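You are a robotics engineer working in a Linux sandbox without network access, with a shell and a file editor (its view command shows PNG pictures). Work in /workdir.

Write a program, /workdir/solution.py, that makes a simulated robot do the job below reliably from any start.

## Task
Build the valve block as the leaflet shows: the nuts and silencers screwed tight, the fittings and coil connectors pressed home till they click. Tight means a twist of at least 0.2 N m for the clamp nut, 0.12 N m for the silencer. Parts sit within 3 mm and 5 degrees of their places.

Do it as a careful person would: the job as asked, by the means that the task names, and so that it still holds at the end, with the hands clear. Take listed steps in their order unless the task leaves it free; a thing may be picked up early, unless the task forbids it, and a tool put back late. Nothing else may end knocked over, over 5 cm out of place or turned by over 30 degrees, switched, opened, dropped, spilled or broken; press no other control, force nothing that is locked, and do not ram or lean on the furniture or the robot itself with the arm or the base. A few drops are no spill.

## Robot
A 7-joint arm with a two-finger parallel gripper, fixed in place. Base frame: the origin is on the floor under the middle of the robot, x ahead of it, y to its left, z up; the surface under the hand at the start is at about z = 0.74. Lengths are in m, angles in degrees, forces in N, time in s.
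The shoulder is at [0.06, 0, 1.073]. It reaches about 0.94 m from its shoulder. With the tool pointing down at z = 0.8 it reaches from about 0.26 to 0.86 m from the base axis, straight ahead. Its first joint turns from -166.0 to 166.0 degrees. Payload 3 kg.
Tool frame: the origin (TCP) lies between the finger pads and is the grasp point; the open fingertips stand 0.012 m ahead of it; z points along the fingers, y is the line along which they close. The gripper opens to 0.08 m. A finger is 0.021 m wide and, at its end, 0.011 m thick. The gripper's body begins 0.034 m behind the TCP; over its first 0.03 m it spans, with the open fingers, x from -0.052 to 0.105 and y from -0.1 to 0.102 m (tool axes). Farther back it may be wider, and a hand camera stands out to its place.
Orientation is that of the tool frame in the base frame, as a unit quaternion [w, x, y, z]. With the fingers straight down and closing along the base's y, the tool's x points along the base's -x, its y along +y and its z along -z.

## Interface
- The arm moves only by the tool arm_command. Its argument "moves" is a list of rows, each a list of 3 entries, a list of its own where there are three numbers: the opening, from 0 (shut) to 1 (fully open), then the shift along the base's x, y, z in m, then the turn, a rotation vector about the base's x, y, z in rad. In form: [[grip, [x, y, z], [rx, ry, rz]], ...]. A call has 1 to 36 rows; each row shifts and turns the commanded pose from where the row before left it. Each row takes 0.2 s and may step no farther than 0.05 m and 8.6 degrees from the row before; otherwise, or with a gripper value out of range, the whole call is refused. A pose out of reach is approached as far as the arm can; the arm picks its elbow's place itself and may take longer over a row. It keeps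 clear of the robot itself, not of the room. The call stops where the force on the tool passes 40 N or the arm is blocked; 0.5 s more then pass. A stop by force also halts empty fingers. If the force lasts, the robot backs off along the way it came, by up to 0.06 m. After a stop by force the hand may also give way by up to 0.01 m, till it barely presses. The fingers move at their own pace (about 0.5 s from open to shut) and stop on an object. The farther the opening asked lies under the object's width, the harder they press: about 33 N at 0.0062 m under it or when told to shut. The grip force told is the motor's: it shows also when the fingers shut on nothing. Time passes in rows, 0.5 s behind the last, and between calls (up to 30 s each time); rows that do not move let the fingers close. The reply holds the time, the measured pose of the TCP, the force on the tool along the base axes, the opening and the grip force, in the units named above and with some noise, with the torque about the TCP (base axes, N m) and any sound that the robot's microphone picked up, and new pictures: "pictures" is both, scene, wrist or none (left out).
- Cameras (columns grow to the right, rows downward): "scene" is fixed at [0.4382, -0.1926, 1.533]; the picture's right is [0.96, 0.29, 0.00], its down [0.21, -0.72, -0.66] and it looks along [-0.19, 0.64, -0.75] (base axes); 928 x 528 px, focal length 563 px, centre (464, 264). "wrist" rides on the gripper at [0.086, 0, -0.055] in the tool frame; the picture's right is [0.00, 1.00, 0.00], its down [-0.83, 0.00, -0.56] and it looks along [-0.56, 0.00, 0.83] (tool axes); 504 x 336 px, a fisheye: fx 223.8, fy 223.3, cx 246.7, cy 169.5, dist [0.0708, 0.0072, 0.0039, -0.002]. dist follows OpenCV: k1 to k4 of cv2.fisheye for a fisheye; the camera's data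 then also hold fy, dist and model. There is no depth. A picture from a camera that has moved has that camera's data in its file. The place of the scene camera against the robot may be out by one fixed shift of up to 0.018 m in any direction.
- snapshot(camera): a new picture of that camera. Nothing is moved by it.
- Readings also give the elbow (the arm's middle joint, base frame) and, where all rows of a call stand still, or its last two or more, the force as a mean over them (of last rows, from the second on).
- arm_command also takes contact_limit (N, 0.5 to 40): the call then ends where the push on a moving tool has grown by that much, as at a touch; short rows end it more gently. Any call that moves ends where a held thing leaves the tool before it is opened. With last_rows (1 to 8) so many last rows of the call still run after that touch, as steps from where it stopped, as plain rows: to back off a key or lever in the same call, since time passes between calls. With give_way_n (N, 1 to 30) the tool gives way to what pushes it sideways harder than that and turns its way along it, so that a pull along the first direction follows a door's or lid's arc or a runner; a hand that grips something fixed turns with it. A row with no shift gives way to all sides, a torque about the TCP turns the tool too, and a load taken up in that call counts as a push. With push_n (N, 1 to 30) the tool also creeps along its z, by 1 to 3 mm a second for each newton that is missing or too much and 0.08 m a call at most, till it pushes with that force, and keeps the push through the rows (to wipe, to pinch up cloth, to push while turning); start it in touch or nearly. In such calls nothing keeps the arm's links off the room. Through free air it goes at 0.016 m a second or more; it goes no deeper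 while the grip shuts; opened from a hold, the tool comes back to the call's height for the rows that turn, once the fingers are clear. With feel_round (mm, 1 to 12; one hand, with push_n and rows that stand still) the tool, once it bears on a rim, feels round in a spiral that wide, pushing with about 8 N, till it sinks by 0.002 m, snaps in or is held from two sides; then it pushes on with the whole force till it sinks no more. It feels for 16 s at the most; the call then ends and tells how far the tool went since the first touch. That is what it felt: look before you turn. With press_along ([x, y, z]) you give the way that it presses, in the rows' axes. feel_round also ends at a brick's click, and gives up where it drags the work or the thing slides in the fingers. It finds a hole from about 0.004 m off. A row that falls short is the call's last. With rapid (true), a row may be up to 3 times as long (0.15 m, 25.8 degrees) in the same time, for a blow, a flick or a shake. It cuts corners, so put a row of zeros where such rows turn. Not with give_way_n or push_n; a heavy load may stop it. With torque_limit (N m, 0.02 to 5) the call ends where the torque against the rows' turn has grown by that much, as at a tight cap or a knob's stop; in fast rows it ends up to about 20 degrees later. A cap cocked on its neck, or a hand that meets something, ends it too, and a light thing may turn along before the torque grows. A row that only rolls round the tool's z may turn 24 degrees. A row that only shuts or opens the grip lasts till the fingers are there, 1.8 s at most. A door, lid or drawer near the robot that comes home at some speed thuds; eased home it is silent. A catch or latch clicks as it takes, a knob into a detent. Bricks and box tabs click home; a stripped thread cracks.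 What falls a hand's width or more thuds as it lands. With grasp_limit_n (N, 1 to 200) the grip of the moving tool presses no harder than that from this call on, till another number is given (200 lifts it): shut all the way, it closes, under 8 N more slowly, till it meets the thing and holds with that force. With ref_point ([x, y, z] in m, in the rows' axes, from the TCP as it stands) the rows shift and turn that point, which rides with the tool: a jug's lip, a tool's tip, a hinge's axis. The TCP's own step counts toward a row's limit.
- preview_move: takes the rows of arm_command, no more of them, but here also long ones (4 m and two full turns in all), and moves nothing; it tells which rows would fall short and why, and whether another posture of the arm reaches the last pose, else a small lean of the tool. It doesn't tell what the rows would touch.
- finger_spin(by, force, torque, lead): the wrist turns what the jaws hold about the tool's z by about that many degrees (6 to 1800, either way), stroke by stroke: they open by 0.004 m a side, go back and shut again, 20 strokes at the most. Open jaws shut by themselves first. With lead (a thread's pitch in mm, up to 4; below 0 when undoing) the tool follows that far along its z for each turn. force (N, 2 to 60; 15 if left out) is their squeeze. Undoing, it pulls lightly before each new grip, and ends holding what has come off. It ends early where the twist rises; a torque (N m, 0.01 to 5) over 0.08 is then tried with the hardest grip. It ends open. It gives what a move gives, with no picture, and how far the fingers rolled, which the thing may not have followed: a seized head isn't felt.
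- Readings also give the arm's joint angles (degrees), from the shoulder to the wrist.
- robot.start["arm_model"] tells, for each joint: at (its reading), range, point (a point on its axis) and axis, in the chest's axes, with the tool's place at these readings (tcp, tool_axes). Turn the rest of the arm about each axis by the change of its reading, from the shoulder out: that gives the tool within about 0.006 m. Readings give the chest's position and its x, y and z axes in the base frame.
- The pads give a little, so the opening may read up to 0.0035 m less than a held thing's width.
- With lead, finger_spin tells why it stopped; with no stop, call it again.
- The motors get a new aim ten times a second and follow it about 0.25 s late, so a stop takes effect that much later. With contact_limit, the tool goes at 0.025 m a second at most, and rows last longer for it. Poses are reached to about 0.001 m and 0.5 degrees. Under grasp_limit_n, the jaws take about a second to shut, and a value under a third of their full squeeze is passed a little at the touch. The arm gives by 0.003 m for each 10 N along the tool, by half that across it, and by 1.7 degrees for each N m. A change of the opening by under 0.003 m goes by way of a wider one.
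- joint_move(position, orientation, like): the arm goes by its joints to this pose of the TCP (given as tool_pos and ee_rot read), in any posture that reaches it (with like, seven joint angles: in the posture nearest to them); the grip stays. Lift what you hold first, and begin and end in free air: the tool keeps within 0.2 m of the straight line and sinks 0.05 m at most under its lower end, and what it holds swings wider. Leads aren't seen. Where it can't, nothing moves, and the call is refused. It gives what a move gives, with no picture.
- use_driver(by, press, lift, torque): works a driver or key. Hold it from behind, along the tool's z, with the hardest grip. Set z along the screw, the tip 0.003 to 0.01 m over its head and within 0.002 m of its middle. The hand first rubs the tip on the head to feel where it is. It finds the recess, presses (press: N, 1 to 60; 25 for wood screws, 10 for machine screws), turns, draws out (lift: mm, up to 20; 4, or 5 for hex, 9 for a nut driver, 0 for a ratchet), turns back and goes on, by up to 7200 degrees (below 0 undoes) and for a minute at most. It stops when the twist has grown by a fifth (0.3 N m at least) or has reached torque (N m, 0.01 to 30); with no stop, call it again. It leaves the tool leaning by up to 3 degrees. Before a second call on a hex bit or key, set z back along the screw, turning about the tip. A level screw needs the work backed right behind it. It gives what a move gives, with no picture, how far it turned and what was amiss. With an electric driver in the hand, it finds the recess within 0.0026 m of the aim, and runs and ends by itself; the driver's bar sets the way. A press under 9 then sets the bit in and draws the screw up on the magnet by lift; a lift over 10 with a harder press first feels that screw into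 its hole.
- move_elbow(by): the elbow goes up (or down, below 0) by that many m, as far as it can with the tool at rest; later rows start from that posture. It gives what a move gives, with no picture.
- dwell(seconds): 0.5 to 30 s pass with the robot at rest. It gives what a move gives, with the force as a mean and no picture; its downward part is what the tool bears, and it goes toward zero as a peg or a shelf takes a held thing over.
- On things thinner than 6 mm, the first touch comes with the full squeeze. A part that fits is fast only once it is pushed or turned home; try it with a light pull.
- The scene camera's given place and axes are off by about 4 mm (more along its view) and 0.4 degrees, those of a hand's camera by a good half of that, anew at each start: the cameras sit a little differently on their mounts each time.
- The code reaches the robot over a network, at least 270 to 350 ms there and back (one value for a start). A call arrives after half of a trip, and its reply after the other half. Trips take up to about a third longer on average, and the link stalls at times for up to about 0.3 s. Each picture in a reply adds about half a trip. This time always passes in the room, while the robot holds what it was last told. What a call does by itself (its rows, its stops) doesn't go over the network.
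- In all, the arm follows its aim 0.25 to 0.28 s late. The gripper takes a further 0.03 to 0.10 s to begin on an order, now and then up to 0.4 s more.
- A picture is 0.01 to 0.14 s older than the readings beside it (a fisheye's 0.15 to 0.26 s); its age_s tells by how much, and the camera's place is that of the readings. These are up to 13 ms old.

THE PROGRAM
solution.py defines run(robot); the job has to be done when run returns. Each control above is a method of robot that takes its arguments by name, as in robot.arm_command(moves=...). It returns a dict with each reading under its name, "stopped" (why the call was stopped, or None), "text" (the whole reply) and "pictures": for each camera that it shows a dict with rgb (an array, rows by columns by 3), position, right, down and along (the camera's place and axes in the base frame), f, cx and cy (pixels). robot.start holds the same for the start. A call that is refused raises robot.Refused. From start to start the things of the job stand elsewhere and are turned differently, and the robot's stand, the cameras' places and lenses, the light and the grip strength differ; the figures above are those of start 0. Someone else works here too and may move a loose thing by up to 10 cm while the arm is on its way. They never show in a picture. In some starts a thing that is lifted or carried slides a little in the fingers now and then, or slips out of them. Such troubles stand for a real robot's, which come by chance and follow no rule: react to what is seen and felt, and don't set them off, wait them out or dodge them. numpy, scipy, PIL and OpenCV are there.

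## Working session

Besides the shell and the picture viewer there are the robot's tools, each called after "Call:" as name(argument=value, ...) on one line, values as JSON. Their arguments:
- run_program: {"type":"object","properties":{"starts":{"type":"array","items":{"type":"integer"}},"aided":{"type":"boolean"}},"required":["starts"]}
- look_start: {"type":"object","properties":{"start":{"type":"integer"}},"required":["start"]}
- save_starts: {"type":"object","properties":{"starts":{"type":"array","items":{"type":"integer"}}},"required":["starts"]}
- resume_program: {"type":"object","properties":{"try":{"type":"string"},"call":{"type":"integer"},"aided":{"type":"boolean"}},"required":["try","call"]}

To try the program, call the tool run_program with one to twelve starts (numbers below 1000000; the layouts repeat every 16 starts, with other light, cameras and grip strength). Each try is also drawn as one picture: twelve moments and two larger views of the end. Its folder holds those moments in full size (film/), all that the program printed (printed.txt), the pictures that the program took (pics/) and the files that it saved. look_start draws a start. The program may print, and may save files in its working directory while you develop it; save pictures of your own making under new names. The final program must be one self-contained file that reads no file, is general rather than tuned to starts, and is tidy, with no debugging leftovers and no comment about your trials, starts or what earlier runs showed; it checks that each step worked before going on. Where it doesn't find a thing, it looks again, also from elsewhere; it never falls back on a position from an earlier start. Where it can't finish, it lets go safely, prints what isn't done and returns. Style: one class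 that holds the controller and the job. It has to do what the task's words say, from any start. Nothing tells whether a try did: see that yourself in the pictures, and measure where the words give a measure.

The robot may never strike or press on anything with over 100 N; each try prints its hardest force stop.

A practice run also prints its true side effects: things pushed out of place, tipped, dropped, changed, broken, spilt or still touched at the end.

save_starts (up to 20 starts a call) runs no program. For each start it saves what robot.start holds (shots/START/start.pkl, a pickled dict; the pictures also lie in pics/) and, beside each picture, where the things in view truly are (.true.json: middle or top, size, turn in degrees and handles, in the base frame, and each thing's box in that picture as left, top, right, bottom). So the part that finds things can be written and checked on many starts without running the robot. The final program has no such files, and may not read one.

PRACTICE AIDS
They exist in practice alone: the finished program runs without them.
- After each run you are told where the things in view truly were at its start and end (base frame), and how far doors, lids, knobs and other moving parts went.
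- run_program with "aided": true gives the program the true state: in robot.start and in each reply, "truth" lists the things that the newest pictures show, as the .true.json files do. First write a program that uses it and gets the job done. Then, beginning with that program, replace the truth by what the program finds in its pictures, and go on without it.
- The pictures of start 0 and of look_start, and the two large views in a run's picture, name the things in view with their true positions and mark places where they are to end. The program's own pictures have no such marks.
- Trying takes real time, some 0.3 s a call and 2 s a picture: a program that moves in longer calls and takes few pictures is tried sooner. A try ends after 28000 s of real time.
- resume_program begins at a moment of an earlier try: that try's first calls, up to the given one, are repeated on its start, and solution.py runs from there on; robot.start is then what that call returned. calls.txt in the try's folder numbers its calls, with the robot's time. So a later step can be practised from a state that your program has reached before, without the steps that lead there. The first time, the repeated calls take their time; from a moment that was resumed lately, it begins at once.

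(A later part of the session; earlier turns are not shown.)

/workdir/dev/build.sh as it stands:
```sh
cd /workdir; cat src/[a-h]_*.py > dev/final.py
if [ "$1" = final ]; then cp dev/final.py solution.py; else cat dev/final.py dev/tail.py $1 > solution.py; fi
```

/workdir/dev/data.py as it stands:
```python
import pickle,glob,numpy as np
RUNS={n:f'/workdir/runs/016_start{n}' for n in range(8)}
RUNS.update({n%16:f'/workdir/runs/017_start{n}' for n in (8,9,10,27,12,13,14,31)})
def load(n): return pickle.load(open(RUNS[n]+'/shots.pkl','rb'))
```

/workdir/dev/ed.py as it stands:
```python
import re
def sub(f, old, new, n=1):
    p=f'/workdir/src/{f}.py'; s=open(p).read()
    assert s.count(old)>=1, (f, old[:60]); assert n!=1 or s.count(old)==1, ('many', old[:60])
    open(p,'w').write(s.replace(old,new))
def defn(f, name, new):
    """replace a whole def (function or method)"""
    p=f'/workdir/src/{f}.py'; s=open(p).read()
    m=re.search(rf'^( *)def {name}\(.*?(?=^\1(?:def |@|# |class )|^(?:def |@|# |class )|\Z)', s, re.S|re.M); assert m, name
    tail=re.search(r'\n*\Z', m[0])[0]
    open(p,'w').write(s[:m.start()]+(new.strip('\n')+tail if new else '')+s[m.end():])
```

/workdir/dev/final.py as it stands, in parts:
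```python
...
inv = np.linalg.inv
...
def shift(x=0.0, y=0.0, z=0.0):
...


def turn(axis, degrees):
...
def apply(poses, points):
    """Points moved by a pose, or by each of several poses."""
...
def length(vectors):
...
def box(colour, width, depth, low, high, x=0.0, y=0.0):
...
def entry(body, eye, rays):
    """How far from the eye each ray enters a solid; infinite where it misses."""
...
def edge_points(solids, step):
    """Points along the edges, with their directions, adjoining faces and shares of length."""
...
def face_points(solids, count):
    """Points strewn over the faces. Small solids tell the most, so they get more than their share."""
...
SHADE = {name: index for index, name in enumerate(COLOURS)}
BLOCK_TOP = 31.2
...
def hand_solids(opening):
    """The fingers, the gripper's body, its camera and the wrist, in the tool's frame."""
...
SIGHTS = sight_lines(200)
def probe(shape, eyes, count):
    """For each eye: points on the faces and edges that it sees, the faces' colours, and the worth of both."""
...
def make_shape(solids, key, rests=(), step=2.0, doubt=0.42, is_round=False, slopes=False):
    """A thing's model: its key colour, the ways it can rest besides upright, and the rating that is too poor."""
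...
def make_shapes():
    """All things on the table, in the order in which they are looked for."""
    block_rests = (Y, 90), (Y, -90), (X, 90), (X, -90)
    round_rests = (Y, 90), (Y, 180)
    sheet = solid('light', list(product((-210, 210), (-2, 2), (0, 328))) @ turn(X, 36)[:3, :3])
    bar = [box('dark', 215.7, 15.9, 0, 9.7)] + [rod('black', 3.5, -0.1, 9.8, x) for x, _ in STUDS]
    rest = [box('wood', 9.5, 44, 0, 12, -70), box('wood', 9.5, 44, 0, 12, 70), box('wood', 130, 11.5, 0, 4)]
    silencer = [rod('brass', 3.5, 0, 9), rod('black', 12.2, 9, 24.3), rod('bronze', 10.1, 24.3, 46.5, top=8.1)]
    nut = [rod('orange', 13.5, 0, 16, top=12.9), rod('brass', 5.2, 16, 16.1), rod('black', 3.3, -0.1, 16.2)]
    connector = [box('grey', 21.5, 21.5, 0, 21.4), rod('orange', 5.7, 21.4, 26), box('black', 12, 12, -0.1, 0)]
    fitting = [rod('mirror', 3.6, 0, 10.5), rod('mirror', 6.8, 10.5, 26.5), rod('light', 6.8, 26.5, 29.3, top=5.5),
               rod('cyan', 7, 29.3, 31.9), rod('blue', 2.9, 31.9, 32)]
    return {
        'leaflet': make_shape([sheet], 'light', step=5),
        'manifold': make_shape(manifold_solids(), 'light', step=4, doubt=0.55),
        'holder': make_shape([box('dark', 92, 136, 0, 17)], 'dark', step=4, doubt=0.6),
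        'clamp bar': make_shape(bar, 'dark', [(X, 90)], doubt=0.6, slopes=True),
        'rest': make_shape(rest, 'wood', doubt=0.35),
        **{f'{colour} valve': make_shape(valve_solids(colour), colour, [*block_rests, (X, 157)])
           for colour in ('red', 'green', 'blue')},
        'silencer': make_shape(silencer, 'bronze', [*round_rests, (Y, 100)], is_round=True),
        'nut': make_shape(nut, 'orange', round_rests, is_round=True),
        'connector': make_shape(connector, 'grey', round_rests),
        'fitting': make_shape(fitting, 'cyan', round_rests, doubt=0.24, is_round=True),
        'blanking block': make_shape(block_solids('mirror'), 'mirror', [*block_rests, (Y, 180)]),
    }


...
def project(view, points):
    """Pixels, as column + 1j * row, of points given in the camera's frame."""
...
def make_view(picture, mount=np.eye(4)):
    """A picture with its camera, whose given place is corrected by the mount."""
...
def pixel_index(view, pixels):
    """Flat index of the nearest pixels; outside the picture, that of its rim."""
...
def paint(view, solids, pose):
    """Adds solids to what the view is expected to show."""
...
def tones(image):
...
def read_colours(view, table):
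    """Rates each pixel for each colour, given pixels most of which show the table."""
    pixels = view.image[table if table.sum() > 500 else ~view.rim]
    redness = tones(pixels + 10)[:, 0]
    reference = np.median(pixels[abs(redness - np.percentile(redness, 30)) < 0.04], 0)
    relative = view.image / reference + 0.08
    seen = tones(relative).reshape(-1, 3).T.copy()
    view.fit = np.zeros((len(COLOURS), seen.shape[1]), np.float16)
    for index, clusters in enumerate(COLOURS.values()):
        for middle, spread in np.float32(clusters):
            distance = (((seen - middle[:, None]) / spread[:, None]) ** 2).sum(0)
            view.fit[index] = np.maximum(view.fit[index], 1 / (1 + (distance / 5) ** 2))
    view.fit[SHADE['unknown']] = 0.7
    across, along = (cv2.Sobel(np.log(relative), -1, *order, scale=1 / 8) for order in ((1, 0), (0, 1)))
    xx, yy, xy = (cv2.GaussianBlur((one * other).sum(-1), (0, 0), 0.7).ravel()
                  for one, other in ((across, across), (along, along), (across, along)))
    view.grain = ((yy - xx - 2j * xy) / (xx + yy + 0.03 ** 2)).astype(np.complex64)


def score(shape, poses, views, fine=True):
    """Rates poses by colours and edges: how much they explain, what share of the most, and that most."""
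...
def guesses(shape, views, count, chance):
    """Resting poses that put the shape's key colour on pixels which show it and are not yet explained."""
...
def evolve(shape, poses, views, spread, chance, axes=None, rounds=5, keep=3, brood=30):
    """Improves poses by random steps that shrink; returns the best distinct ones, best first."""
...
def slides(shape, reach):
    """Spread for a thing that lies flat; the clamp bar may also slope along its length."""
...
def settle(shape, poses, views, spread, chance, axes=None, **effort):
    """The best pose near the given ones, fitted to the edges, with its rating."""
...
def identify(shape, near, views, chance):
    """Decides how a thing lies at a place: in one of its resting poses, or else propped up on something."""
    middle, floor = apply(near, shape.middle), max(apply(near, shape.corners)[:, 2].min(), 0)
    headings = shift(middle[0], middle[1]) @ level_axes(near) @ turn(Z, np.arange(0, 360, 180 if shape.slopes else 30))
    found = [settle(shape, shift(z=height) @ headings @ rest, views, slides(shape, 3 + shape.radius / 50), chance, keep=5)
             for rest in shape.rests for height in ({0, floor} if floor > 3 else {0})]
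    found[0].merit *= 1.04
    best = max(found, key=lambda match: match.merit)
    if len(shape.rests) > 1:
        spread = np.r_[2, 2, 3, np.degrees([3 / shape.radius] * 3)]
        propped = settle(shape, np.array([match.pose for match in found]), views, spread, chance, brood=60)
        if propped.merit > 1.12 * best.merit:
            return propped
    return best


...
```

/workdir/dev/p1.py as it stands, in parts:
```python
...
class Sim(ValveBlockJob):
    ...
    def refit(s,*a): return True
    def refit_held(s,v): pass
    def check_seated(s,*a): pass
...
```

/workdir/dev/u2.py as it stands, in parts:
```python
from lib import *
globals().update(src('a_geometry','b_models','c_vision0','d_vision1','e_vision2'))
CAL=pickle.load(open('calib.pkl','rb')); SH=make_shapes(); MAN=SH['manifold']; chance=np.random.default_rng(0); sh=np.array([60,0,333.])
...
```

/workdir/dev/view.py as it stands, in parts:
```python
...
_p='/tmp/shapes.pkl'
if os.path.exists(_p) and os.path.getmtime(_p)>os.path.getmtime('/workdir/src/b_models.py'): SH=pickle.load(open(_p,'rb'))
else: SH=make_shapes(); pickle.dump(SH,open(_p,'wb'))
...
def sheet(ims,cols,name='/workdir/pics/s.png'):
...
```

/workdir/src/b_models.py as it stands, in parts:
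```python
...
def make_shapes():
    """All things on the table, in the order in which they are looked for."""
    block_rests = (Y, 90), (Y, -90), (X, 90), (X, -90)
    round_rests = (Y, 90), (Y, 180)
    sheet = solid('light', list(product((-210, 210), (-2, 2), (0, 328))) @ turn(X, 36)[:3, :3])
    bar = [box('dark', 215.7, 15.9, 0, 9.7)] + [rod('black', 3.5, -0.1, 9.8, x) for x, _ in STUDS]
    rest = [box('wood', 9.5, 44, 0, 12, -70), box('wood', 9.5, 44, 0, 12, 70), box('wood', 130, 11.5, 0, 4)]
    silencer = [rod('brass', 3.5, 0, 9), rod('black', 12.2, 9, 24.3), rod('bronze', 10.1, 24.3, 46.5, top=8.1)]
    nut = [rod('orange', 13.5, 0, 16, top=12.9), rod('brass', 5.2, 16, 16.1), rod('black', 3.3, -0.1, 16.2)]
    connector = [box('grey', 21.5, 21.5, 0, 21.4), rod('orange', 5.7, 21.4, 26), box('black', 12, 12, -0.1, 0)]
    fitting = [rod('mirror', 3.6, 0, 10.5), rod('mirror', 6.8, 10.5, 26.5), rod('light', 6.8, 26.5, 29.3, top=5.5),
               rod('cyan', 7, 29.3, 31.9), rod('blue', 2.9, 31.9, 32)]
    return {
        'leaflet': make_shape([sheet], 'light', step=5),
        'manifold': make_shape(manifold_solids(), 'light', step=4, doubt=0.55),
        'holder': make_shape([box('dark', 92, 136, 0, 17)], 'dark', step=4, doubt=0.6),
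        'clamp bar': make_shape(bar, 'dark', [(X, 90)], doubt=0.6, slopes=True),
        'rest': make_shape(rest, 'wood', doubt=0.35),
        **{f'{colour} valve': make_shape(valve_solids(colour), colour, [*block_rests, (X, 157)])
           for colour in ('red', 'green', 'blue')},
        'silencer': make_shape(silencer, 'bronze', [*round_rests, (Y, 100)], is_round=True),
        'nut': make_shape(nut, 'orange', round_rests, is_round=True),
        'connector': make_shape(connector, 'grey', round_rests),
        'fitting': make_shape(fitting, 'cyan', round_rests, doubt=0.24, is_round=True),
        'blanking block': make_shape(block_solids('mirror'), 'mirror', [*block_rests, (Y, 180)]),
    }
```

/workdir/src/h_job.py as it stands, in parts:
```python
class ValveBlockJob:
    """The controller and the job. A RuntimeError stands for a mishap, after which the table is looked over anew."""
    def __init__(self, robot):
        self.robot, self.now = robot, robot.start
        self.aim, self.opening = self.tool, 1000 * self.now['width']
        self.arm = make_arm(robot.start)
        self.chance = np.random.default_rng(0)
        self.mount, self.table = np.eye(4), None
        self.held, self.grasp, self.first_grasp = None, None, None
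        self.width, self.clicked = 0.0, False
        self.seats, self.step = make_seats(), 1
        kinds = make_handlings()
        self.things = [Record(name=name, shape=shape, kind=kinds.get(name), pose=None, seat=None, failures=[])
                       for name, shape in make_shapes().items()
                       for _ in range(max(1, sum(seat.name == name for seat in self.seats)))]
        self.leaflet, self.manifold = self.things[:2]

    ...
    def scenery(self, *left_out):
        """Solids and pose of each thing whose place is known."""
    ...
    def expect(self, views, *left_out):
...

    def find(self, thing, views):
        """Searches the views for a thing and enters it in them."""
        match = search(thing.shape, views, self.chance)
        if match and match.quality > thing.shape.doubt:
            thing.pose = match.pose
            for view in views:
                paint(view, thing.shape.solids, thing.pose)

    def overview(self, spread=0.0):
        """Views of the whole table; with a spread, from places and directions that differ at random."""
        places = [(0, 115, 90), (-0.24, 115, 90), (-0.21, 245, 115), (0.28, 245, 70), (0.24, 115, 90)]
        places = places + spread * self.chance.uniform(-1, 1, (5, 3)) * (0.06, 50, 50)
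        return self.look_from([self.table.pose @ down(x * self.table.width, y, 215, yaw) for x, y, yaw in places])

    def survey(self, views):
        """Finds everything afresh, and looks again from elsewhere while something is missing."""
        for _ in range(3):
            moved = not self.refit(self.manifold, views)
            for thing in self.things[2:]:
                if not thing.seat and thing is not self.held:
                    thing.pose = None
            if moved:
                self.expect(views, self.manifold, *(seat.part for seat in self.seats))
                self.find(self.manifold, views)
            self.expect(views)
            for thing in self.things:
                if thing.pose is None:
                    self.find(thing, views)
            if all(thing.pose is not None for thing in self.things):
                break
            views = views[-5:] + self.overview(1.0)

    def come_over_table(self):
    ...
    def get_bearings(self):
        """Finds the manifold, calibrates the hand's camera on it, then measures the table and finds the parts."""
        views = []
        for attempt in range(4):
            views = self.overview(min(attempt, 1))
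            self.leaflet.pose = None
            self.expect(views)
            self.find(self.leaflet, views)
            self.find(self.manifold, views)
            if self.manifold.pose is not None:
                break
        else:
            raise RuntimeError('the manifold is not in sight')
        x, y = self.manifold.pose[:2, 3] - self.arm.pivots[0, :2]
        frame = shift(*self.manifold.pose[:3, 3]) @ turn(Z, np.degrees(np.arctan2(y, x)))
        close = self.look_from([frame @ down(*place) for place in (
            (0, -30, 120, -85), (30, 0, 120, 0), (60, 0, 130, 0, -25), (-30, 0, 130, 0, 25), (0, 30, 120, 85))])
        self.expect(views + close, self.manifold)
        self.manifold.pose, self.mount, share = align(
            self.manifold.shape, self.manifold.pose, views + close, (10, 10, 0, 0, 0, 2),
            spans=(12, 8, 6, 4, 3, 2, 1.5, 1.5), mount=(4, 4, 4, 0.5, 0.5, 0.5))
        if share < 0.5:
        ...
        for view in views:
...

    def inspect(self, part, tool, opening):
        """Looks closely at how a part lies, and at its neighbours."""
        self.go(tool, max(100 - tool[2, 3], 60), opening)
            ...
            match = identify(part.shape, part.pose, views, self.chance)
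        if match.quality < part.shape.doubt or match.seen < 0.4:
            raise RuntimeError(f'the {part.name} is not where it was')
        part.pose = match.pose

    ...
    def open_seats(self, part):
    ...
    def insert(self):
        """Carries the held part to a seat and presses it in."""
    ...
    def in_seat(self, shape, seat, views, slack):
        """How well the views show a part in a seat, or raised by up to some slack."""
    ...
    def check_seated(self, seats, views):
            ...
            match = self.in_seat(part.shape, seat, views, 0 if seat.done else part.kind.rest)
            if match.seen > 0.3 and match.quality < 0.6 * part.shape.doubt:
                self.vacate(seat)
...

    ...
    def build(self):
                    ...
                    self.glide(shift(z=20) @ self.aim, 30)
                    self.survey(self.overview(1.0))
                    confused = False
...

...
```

```bash
cd /workdir/dev; sed -i 's/if match.seen > 0.3 and match.quality < 0.6 \* part.shape.doubt:/if match.seen > 0.45 and match.quality < 0.45 * part.shape.doubt:/' ../src/h_job.py; cat lib.py | head -40; python3 - <<'EOF'
import pickle,numpy as np,sys
sys.path.insert(0,'.')
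from final import *
W={**pickle.load(open('w0.pkl','rb')),**pickle.load(open('w1.pkl','rb'))}
for n in range(16):
    T,th=W[n]; M=th[0][1]; H=[P for a,P,q in th if a=='holder'][0]
    print(n,' '.join(f'{(inv(H)@P)[:3,3].round().astype(int)} z{P[2,2]:.1f} q{q:.2f}' for a,P,q in th if a=='fitting'))
EOF
sed -n 1,80p ../runs/018_start0/log.txt | grep -i "fitting\|holder"; grep -n -A24 "^>survey" ../runs/018_start0/log.txt | grep -c identify
```

```text
import sys,pickle,glob,time; sys.path.insert(0,'/workdir/dev')
from data import *
def src(*names):
    g=globals()
    for n in names: exec(compile(open(f'/workdir/src/{n}.py').read(),f'/workdir/src/{n}.py','exec'),g)
    return {k:v for k,v in g.items() if not k.startswith("__")}
def low(T):
    T=T.copy(); T[2,3]-=740; return T
def sheet(ims,cols,name='/workdir/pics/s.png'):
    ims=list(ims)
    while len(ims)%cols: ims.append(ims[0]*0)
    cv2.imwrite(name,np.vstack([np.hstack(ims[k:k+cols]) for k in range(0,len(ims),cols)]))
0 [184 -62   0] z1.0 q0.42 [ 204 -195    0] z1.0 q0.39 [ -62 -216    0] z1.0 q0.28
1 [ 353 -111    0] z1.0 q0.42 [  91 -158    0] z1.0 q0.44 [-43  97   0] z1.0 q0.54
2 [  32 -127    0] z1.0 q0.43 [ -29 -132    0] z1.0 q0.41 [ 262 -197    0] z1.0 q0.37
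3 [   7 -146    0] z1.0 q0.39 [-30 100   0] z1.0 q0.47 [   7 -146    0] z1.0 q0.31
4 [126 -62   0] z1.0 q0.44 [ 157 -190    0] z1.0 q0.40 [-57 -98   0] z1.0 q0.32
5 [142  74   0] z1.0 q0.57 [  26 -112    0] z1.0 q0.50 [   3 -151    0] z1.0 q0.43
6 [168 107   0] z1.0 q0.52 [ 69 106   0] z1.0 q0.51 [-72 113   0] z1.0 q0.37
7 [ 187 -196    0] z1.0 q0.40 [  38 -110    0] z1.0 q0.41 [ 187 -197   32] z-1.0 q0.37
8 [ 73 -13   0] z1.0 q0.56 [363 -61   0] z1.0 q0.47 [ 59 106   0] z1.0 q0.59
9 [ 77 132   0] z1.0 q0.57 [ 317 -164    0] z1.0 q0.37 [ 208 -182    0] z1.0 q0.41
10 [  65 -192    0] z1.0 q0.40 [-4 97  3] z1.0 q0.49 [-41  97   0] z1.0 q0.46
11 [122 111   0] z1.0 q0.56 [171 -59   0] z1.0 q0.43 [122 111   1] z1.0 q0.37
12 [ 132 -177    0] z1.0 q0.39 [ 361 -185    0] z1.0 q0.39 [  -9 -205    0] z1.0 q0.36
13 [256 -69   0] z1.0 q0.46 [ 99 110   0] z1.0 q0.56 [-52  92   0] z1.0 q0.45
14 [-116 -109    0] z1.0 q0.57 [-122  171    0] z1.0 q0.41 [-58 218   0] z1.0 q0.34
15 [298 -60   0] z1.0 q0.40 [ 68 -88   0] z1.0 q0.43 [-73 -44   0] z1.0 q0.39
     holder [245.0 24.8 0.0] lean 0^ yaw -179.9 [456 201 748]
     fitting [61.0 86.9 -0.0] lean 0^ yaw 63.2 [370 375 756]
     fitting [41.2 219.5 -0.0] lean 0^ yaw 44.7 [450 483 756]
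     fitting [59.1 86.3 0.4] lean 4^ yaw 6.8 [369 375 756]
75
```

```bash
cd /workdir/dev; cat > /tmp/edit5.py <<'EOF'
import sys; sys.path.insert(0,'/workdir/dev')
from ed import *
defn('e_vision2', 'search', '''
def clear_of(scenery, shape, poses):
    """Those of the poses that do not put the shape's middle in or against a known thing."""
    for solids, pose in scenery:
        middles = apply(inv(pose), apply(poses, shape.middle))
        gaps = [(middles @ body.planes[:, :3].T + body.planes[:, 3]).max(1) for body in solids]
        poses = poses[np.min(gaps, 0) > 3.5]
    return poses


def search(shape, views, scenery, chance):
    """The likeliest place of a thing among what the views show and the scenery does not explain, if any."""
    poses = clear_of(scenery, shape, guesses(shape, views, 2500, chance))
    if len(poses):
        spread = slides(shape, 1.5 + shape.radius / 12)
        poses = clear_of(scenery, shape, evolve(shape, poses, views, spread, chance, rounds=7, keep=50, brood=10))
    if not len(poses):
        return []
    return [identify(shape, poses[score(shape, poses, views).merit.argmax()], views, chance)]
''')
defn('h_job', 'find', '''
    def find(self, thing, views):
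        """Searches the views for a thing, on the table or lying loose in a seat, and enters it in them."""
        matches = search(thing.shape, views, self.scenery(thing, *self.on_manifold(thing)), self.chance)
        matches += [self.in_seat(thing.shape, seat, views, thing.kind.rest)
                    for seat in self.open_seats(thing) if seat.step <= self.step]
        matches = [match for match in matches if match.quality > thing.shape.doubt and match.seen > 0.3]
        if matches:
            thing.pose = max(matches, key=lambda match: match.merit).pose
            for view in views:
                paint(view, thing.shape.solids, thing.pose)
''')
sub('h_job', "self.scenery(thing, *self.on_manifold(thing)), self.chance)", "self.scenery(thing), self.chance)")
sub('h_job', '''            if moved:
                self.expect(views, self.manifold, *(seat.part for seat in self.seats))
                self.find(self.manifold, views)
''', '''            if moved:
                self.find_manifold(views)
''')
sub('h_job', '''    def overview(self''', '''    def find_manifold(self, views):
        """Searches the views for the manifold, whatever is seated on it."""
        block = self.manifold, *(seat.part for seat in self.seats)
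        self.expect(views, *block)
        for match in search(self.manifold.shape, views, self.scenery(*block), self.chance):
            if match.quality > 0.7 * self.manifold.shape.doubt:
                self.manifold.pose = match.pose

    def overview(self''')
sub('h_job', '''            self.find(self.leaflet, views)
            self.find(self.manifold, views)
''', '''            self.find(self.leaflet, views)
            self.find(self.manifold, views)
''')
EOF
python3 /tmp/edit5.py; cd ..; sh dev/build.sh; cd dev; cat data.py | head -40; cat > v3.py <<'EOF'
from view import *
from data import load
import time
CAL=pickle.load(open('calib.pkl','rb')); OLD={**pickle.load(open('w0.pkl','rb')),**pickle.load(open('w1.pkl','rb'))}
def low(T): T=T.copy(); T[2,3]-=740; return T
def offline(n):
    j=ValveBlockJob(Record(start=pickle.load(open(f'../shots/{n}/start.pkl','rb')))); S=load(n); M,j.mount=CAL[n]; j.table=OLD[n][0]; V=[]
    for s in S:
        if s['tag'][0]=='A' and not (n==1 and s['tag']=='A1'):
            v=make_view(s,j.mount); v.masks=[(hand_solids(round(s['width']*1000))[:5],low(s['tool']))]; j.expect([v]); read_colours(v,v.expected==0); V.append(v)
    j.manifold.pose=M; j.leaflet.pose=[P for a,P,q in OLD[n][1] if a=='leaflet'][0] if any(a=='leaflet' for a,P,q in OLD[n][1]) else None
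    return j,V
if __name__=='__main__':
  W={}
  for n in range(16)[int(sys.argv[1])::2]:
    j,V=offline(n); t0=time.time(); again=[]; j.overview=lambda s:again.append(1) or []
    j.survey(V); W[n]=j.table,[(t.name,t.pose,1) for t in j.things if t.pose is not None]
    old=[(a,P) for a,P,q in OLD[n][1]]; out=[]
    for t in j.things:
        if t.pose is None: out.append(f'MISSING {t.name}'); continue
        d=min([length(apply(P,t.shape.middle)-apply(t.pose,t.shape.middle)) for a,P in old if a==t.name],default=0)
        if d>3 or t.pose[2,2]<.999: out.append(f'{t.name} d{d:.0f} {(inv(j.manifold.pose)@t.pose)[:3,3].round().astype(int)} t{np.degrees(np.arccos(t.pose[2,2].clip(-1,1))):.0f}')
    print(n,f'{time.time()-t0:.0f}s again {len(again)}',' | '.join(out),flush=True)
  pickle.dump(W,open(f'x{sys.argv[1]}.pkl','wb'))
EOF
export OMP_NUM_THREADS=1; python3 v3.py 0 > /tmp/a.txt 2>&1 & python3 v3.py 1 > /tmp/b.txt 2>&1; wait; cat /tmp/a.txt /tmp/b.txt
```

```text
import pickle,glob,numpy as np
RUNS={n:f'/workdir/runs/016_start{n}' for n in range(8)}
RUNS.update({n%16:f'/workdir/runs/017_start{n}' for n in (8,9,10,27,12,13,14,31)})
def load(n): return pickle.load(open(RUNS[n]+'/shots.pkl','rb'))
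0 12s again 0 
2 12s again 0 
4 12s again 0 clamp bar d0 [-34 124  10] t6
6 12s again 0 nut d1 [262 200  16] t180 | fitting d2 [180 -80   1] t7
8 12s again 0 clamp bar d0 [ 60 154   9] t5
10 13s again 0 
12 12s again 0 clamp bar d0 [  5 117   6] t3
14 12s again 0 
1 28s again 2 clamp bar d0 [ 52 106   9] t4 | silencer d66 [210 137  24] t175 | nut d1 [210 139  16] t180
3 11s again 0 fitting d195 [223 349  19] t91
5 12s again 0 silencer d0 [302 -21  16] t100
7 12s again 0 clamp bar d0 [ 82 121  11] t6 | fitting d487 [-285  -86   -9] t82
9 13s again 0 
11 23s again 1 clamp bar d0 [-22 150  12] t90 | silencer d0 [237 -66  12] t90 | fitting d3 [97 84  2] t10
13 12s again 0 
15 12s again 0 
```

```bash
cd /workdir/dev; ls ../shots/3/pics; python3 - <<'EOF'
import json,pickle,glob,sys
sys.path.insert(0,'.')
from final import *
CAL=pickle.load(open('calib.pkl','rb'))
for n in 1,3,6,7,11,5:
    M=CAL[n][0]; T={}
    for f in sorted(glob.glob(f'../shots/{n}/pics/*.true.json')):
        d=json.load(open(f)); d=d['things'] if isinstance(d,dict) else d
        for t in d:
            c=t.get('centre') or t.get('top'); 
            if c and any(k in t['name'] for k in ('fitting','silencer','nut','bar')): T[t['name'],tuple(c)]=t
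    print(n,' | '.join(f"{a.split()[-1]} {apply(inv(M),np.array(c)*1000-740*Z).round().astype(int)} t{t.get('tilt')}" for (a,c),t in sorted(T.items())))
EOF
```

```text
000_scene.json
000_scene.png
000_scene.true.json
000_wrist.json
000_wrist.png
000_wrist.true.json
1 bar [ 52 105  14] t5 | nut [  80 -102    8] t0 | nut [210 139   8] t0 | fitting [-102  130   16] t0 | fitting [283 -97  16] t0 | fitting [162 163  16] t0 | silencer [336  21  12] t91 | silencer [271 129  23] t0
3 bar [  5 103  17] t0 | nut [133 192   8] t0 | nut [323  96   8] t0 | fitting [274 -75  16] t0 | fitting [239 171  16] t0 | fitting [223 362  16] t0 | silencer [146 108  23] t0 | silencer [194 124  23] t0
6 bar [ 11 104   5] t0 | nut [262 202   8] t0 | nut [118 223   8] t0 | fitting [318 -88  16] t0 | fitting [ 77 -82  16] t0 | fitting [176 -81  16] t0 | silencer [328   7  23] t0 | silencer [230 132  23] t0
7 bar [ 81 121  17] t6 | nut [-99 221   8] t0 | nut [139 207   8] t0 | fitting [320 -58  22] t6 | fitting [ 87 211  16] t0 | fitting [235 121  16] t0 | silencer [162 -91  23] t0 | silencer [ 21 239  23] t0
11 bar [-19 155  11] t92 | nut [ 19 -93   8] t0 | nut [239 151   8] t0 | fitting [137 -83  16] t0 | fitting [93 88 16] t0 | fitting [336  74  16] t0 | silencer [233 -88  12] t100 | silencer [112 238  23] t0
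5 bar [-16 110  17] t0 | nut [ 55 176   8] t0 | nut [309 144   8] t0 | fitting [ 96 -95  16] t0 | fitting [184 105  16] t0 | fitting [201 147  16] t0 | silencer [325 -20  12] t100 | silencer [220 210  23] t0
```

```bash
cd /workdir/dev; cat > v4.py <<'EOF'
from v3 import *
ims=[]
for n,c in (7,(320,-58,22)),(1,(336,21,12)),(1,(210,139,8)),(3,(223,362,16)),(11,(93,88,16)),(11,(-19,155,11)):
    j,V=offline(n); p=apply(j.manifold.pose,np.array(c,float))
    V=sorted(V,key=lambda v:length(p-v.pose[:3,3])+1e3*v.rim.ravel()[pixel_index(v,project(v,apply(inv(v.pose),p[None])))][0])[:2]
    for v in V:
        q=project(v,apply(inv(v.pose),p)); r=40; sc=4
        im=cv2.warpAffine(np.uint8(v.image[...,::-1].clip(0,255)),np.array([[sc,0,-(q.real-r)*sc],[0,sc,-(q.imag-r)*sc]],float),(2*r*sc,)*2,flags=cv2.INTER_CUBIC)
        cv2.putText(im,f'{n} {c} d{length(p-v.pose[:3,3]):.0f} px{q.real:.0f},{q.imag:.0f}',(3,15),0,.45,(0,255,255),1); ims.append(im)
sheet(ims,4)
EOF
python3 v4.py
```

```text
(no output)
```

View /workdir/pics/s.png

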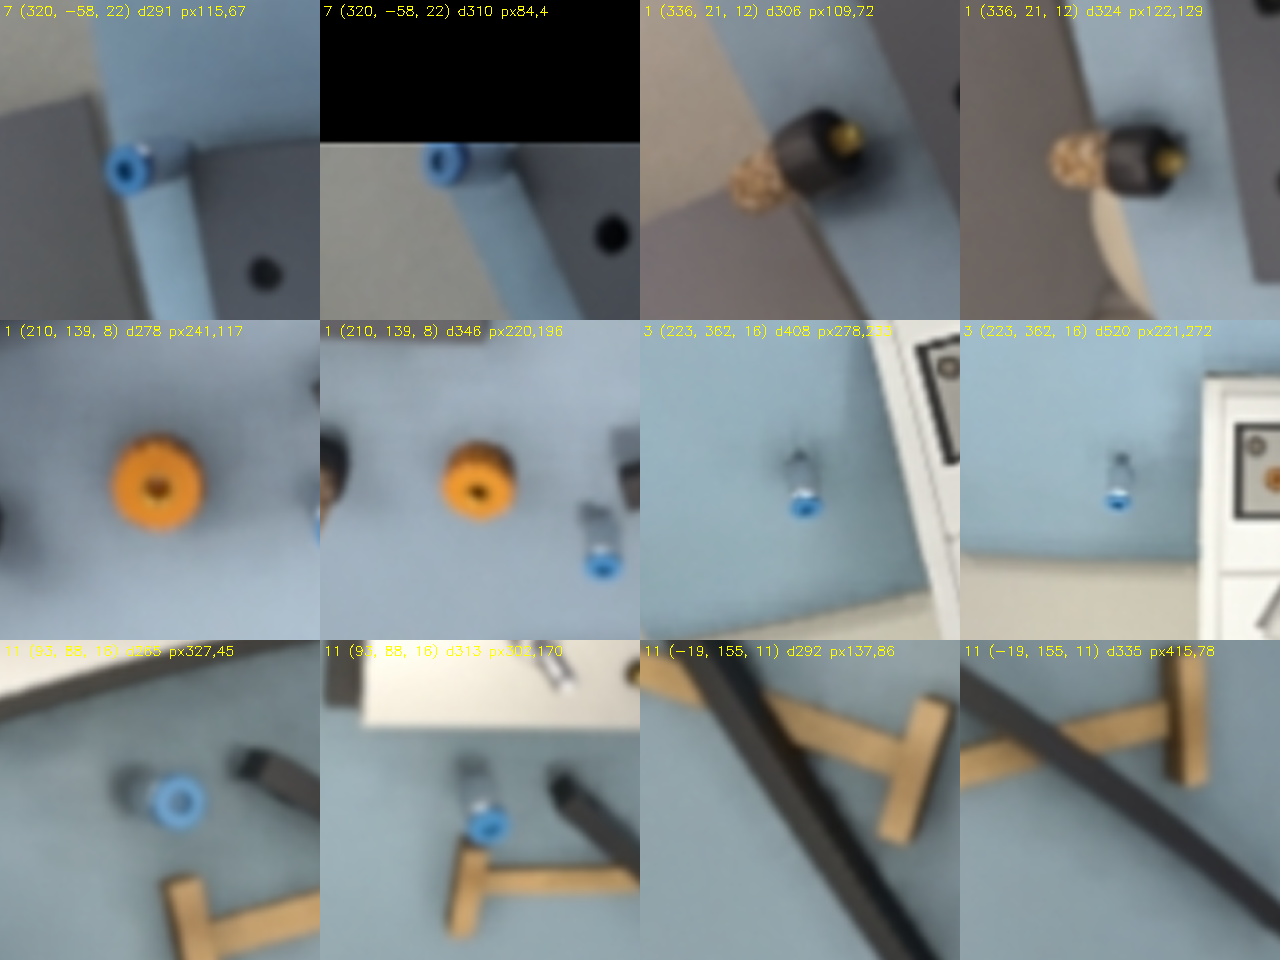

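```bash
cd /workdir/dev; cat > /tmp/edit6.py <<'EOF'
import sys; sys.path.insert(0,'/workdir/dev')
from ed import *
sub('e_vision2', "    view.fit[SHADE['unknown']] = 0.7\n", '''    surroundings = tones(cv2.medianBlur(np.uint8(view.image), 45) / reference + 0.08).reshape(-1, 3).T
    distance = (((seen - surroundings) / [[0.08], [0.1], [0.4]]) ** 2).sum(0)
    view.fit[SHADE['unknown']] = 0.7 / (1 + (distance / 5) ** 2)
''')
defn('e_vision2', 'guesses', '''
def guesses(shape, views, table, count, chance):
    """Resting poses that put the shape's key colour on pixels which show it and are not yet explained."""
    keyed = shape.faces.points[shape.faces.colour == shape.key]
    air = box('unknown', table.width, table.depth, 0, 45, y=table.depth / 2)
    found = [np.zeros((0, 4, 4))]
    for view in views:
        gain = view.fit[shape.key] - np.take_along_axis(view.fit, view.expected.reshape(1, -1), 0)[0]
        pixels, eye = np.flatnonzero(gain > 0.4), view.pose[:3, 3]
        rays = view.rays.reshape(-1, 3)[pixels] @ view.pose[:3, :3].T
        floors = (eye[2] + rays[:, 2] * view.depth.ravel()[pixels]).clip(0)
        over_table = entry(air, apply(inv(table.pose), eye), rays @ table.pose[:3, :3]) < np.inf
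        usable = np.flatnonzero(over_table & (rays[:, 2] < -0.3) & (floors < BLOCK_TOP + 1))
        if len(usable):
            number = count // len(views)
            picked = chance.choice(usable, number)
            poses = turn(Z, chance.uniform(0, 360, number)) @ chance.choice(shape.rests, number)
            poses[:, 2, 3] += floors[picked] * (chance.random(number) < 0.5)
            points = (poses @ shift(*chance.choice(keyed, number).T))[:, :3, 3]
            poses[:, :3, 3] += eye + rays[picked] * ((points[:, 2] - eye[2]) / rays[picked, 2])[:, None] - points
            found.append(poses)
    return np.concatenate(found)
''')
sub('e_vision2', "def search(shape, views, scenery, chance):", "def search(shape, views, table, scenery, chance):")
sub('e_vision2', "guesses(shape, views, 2500, chance)", "guesses(shape, views, table, 2500, chance)")
sub('h_job', "search(thing.shape, views, self.scenery(thing), self.chance)", "search(thing.shape, views, self.table, self.scenery(thing) + self.voids, self.chance)")
sub('h_job', "search(self.manifold.shape, views, self.scenery(*block), self.chance)", "search(self.manifold.shape, views, self.table, self.scenery(*block), self.chance)")
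sub('h_job', "self.mount, self.table = np.eye(4), None", "self.mount, self.table, self.voids = np.eye(4), None, []")
sub('h_job', '''            views = views[-5:] + self.overview(1.0)
''', '''            views, self.voids = views[-5:] + self.overview(1.0), []
        self.voids = []
''')
sub('h_job', '''        if match.quality < part.shape.doubt or match.seen < 0.4:
''', '''        if match.quality < part.shape.doubt or match.seen < 0.4:
            self.voids.append((part.shape.solids, part.pose))
''')
sub('h_job', "(0.06, 50, 50)", "(0.17, 70, 60)")
sub('h_job', "self.survey(self.overview(1.0))", "self.survey(self.overview(0.3))")
sub('h_job', '"""Looks closely at how a part lies, and at its neighbours."""', '"""Looks closely at how a part lies."""')
sub('b_models', '''        'silencer': make_shape(silencer, 'bronze', [*round_rests, (Y, 100)], is_round=True),
        'nut': make_shape(nut, 'orange', round_rests, is_round=True),
''', '''        'nut': make_shape(nut, 'orange', round_rests, is_round=True),
        'silencer': make_shape(silencer, 'bronze', [*round_rests, (Y, 100)], is_round=True),
''')
EOF
python3 /tmp/edit6.py; cd ..; sh dev/build.sh; cd dev; sed -i "s/j.leaflet.pose=\[P for.*/j.expect(V); j.find(j.leaflet,V)/" v3.py; export OMP_NUM_THREADS=1; python3 v3.py 0 > /tmp/a.txt 2>&1 & python3 v3.py 1 > /tmp/b.txt 2>&1; wait; cat /tmp/a.txt /tmp/b.txt
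```

```text
0 29s again 0 
2 28s again 0 
4 29s again 0 clamp bar d0 [-34 124  10] t6
6 30s again 0 
8 28s again 0 clamp bar d0 [ 60 154   9] t5
10 19s again 0 
12 22s again 0 clamp bar d0 [  5 117   6] t3
14 21s again 0 rest d5 [ 48 105   0] t0
1 19s again 0 clamp bar d0 [ 52 106   9] t4 | silencer d0 [312  24  12] t90
3 19s again 0 fitting d450 [-174  -86  -10] t84
5 17s again 0 silencer d0 [302 -21  16] t100
7 20s again 0 clamp bar d0 [ 82 121  11] t6 | fitting d199 [320 -59   6] t3
9 21s again 0 
11 20s again 0 clamp bar d0 [-22 150  12] t90 | silencer d0 [237 -66  12] t90 | fitting d244 [336  74   0] t0
13 23s again 0 
15 23s again 0 
```

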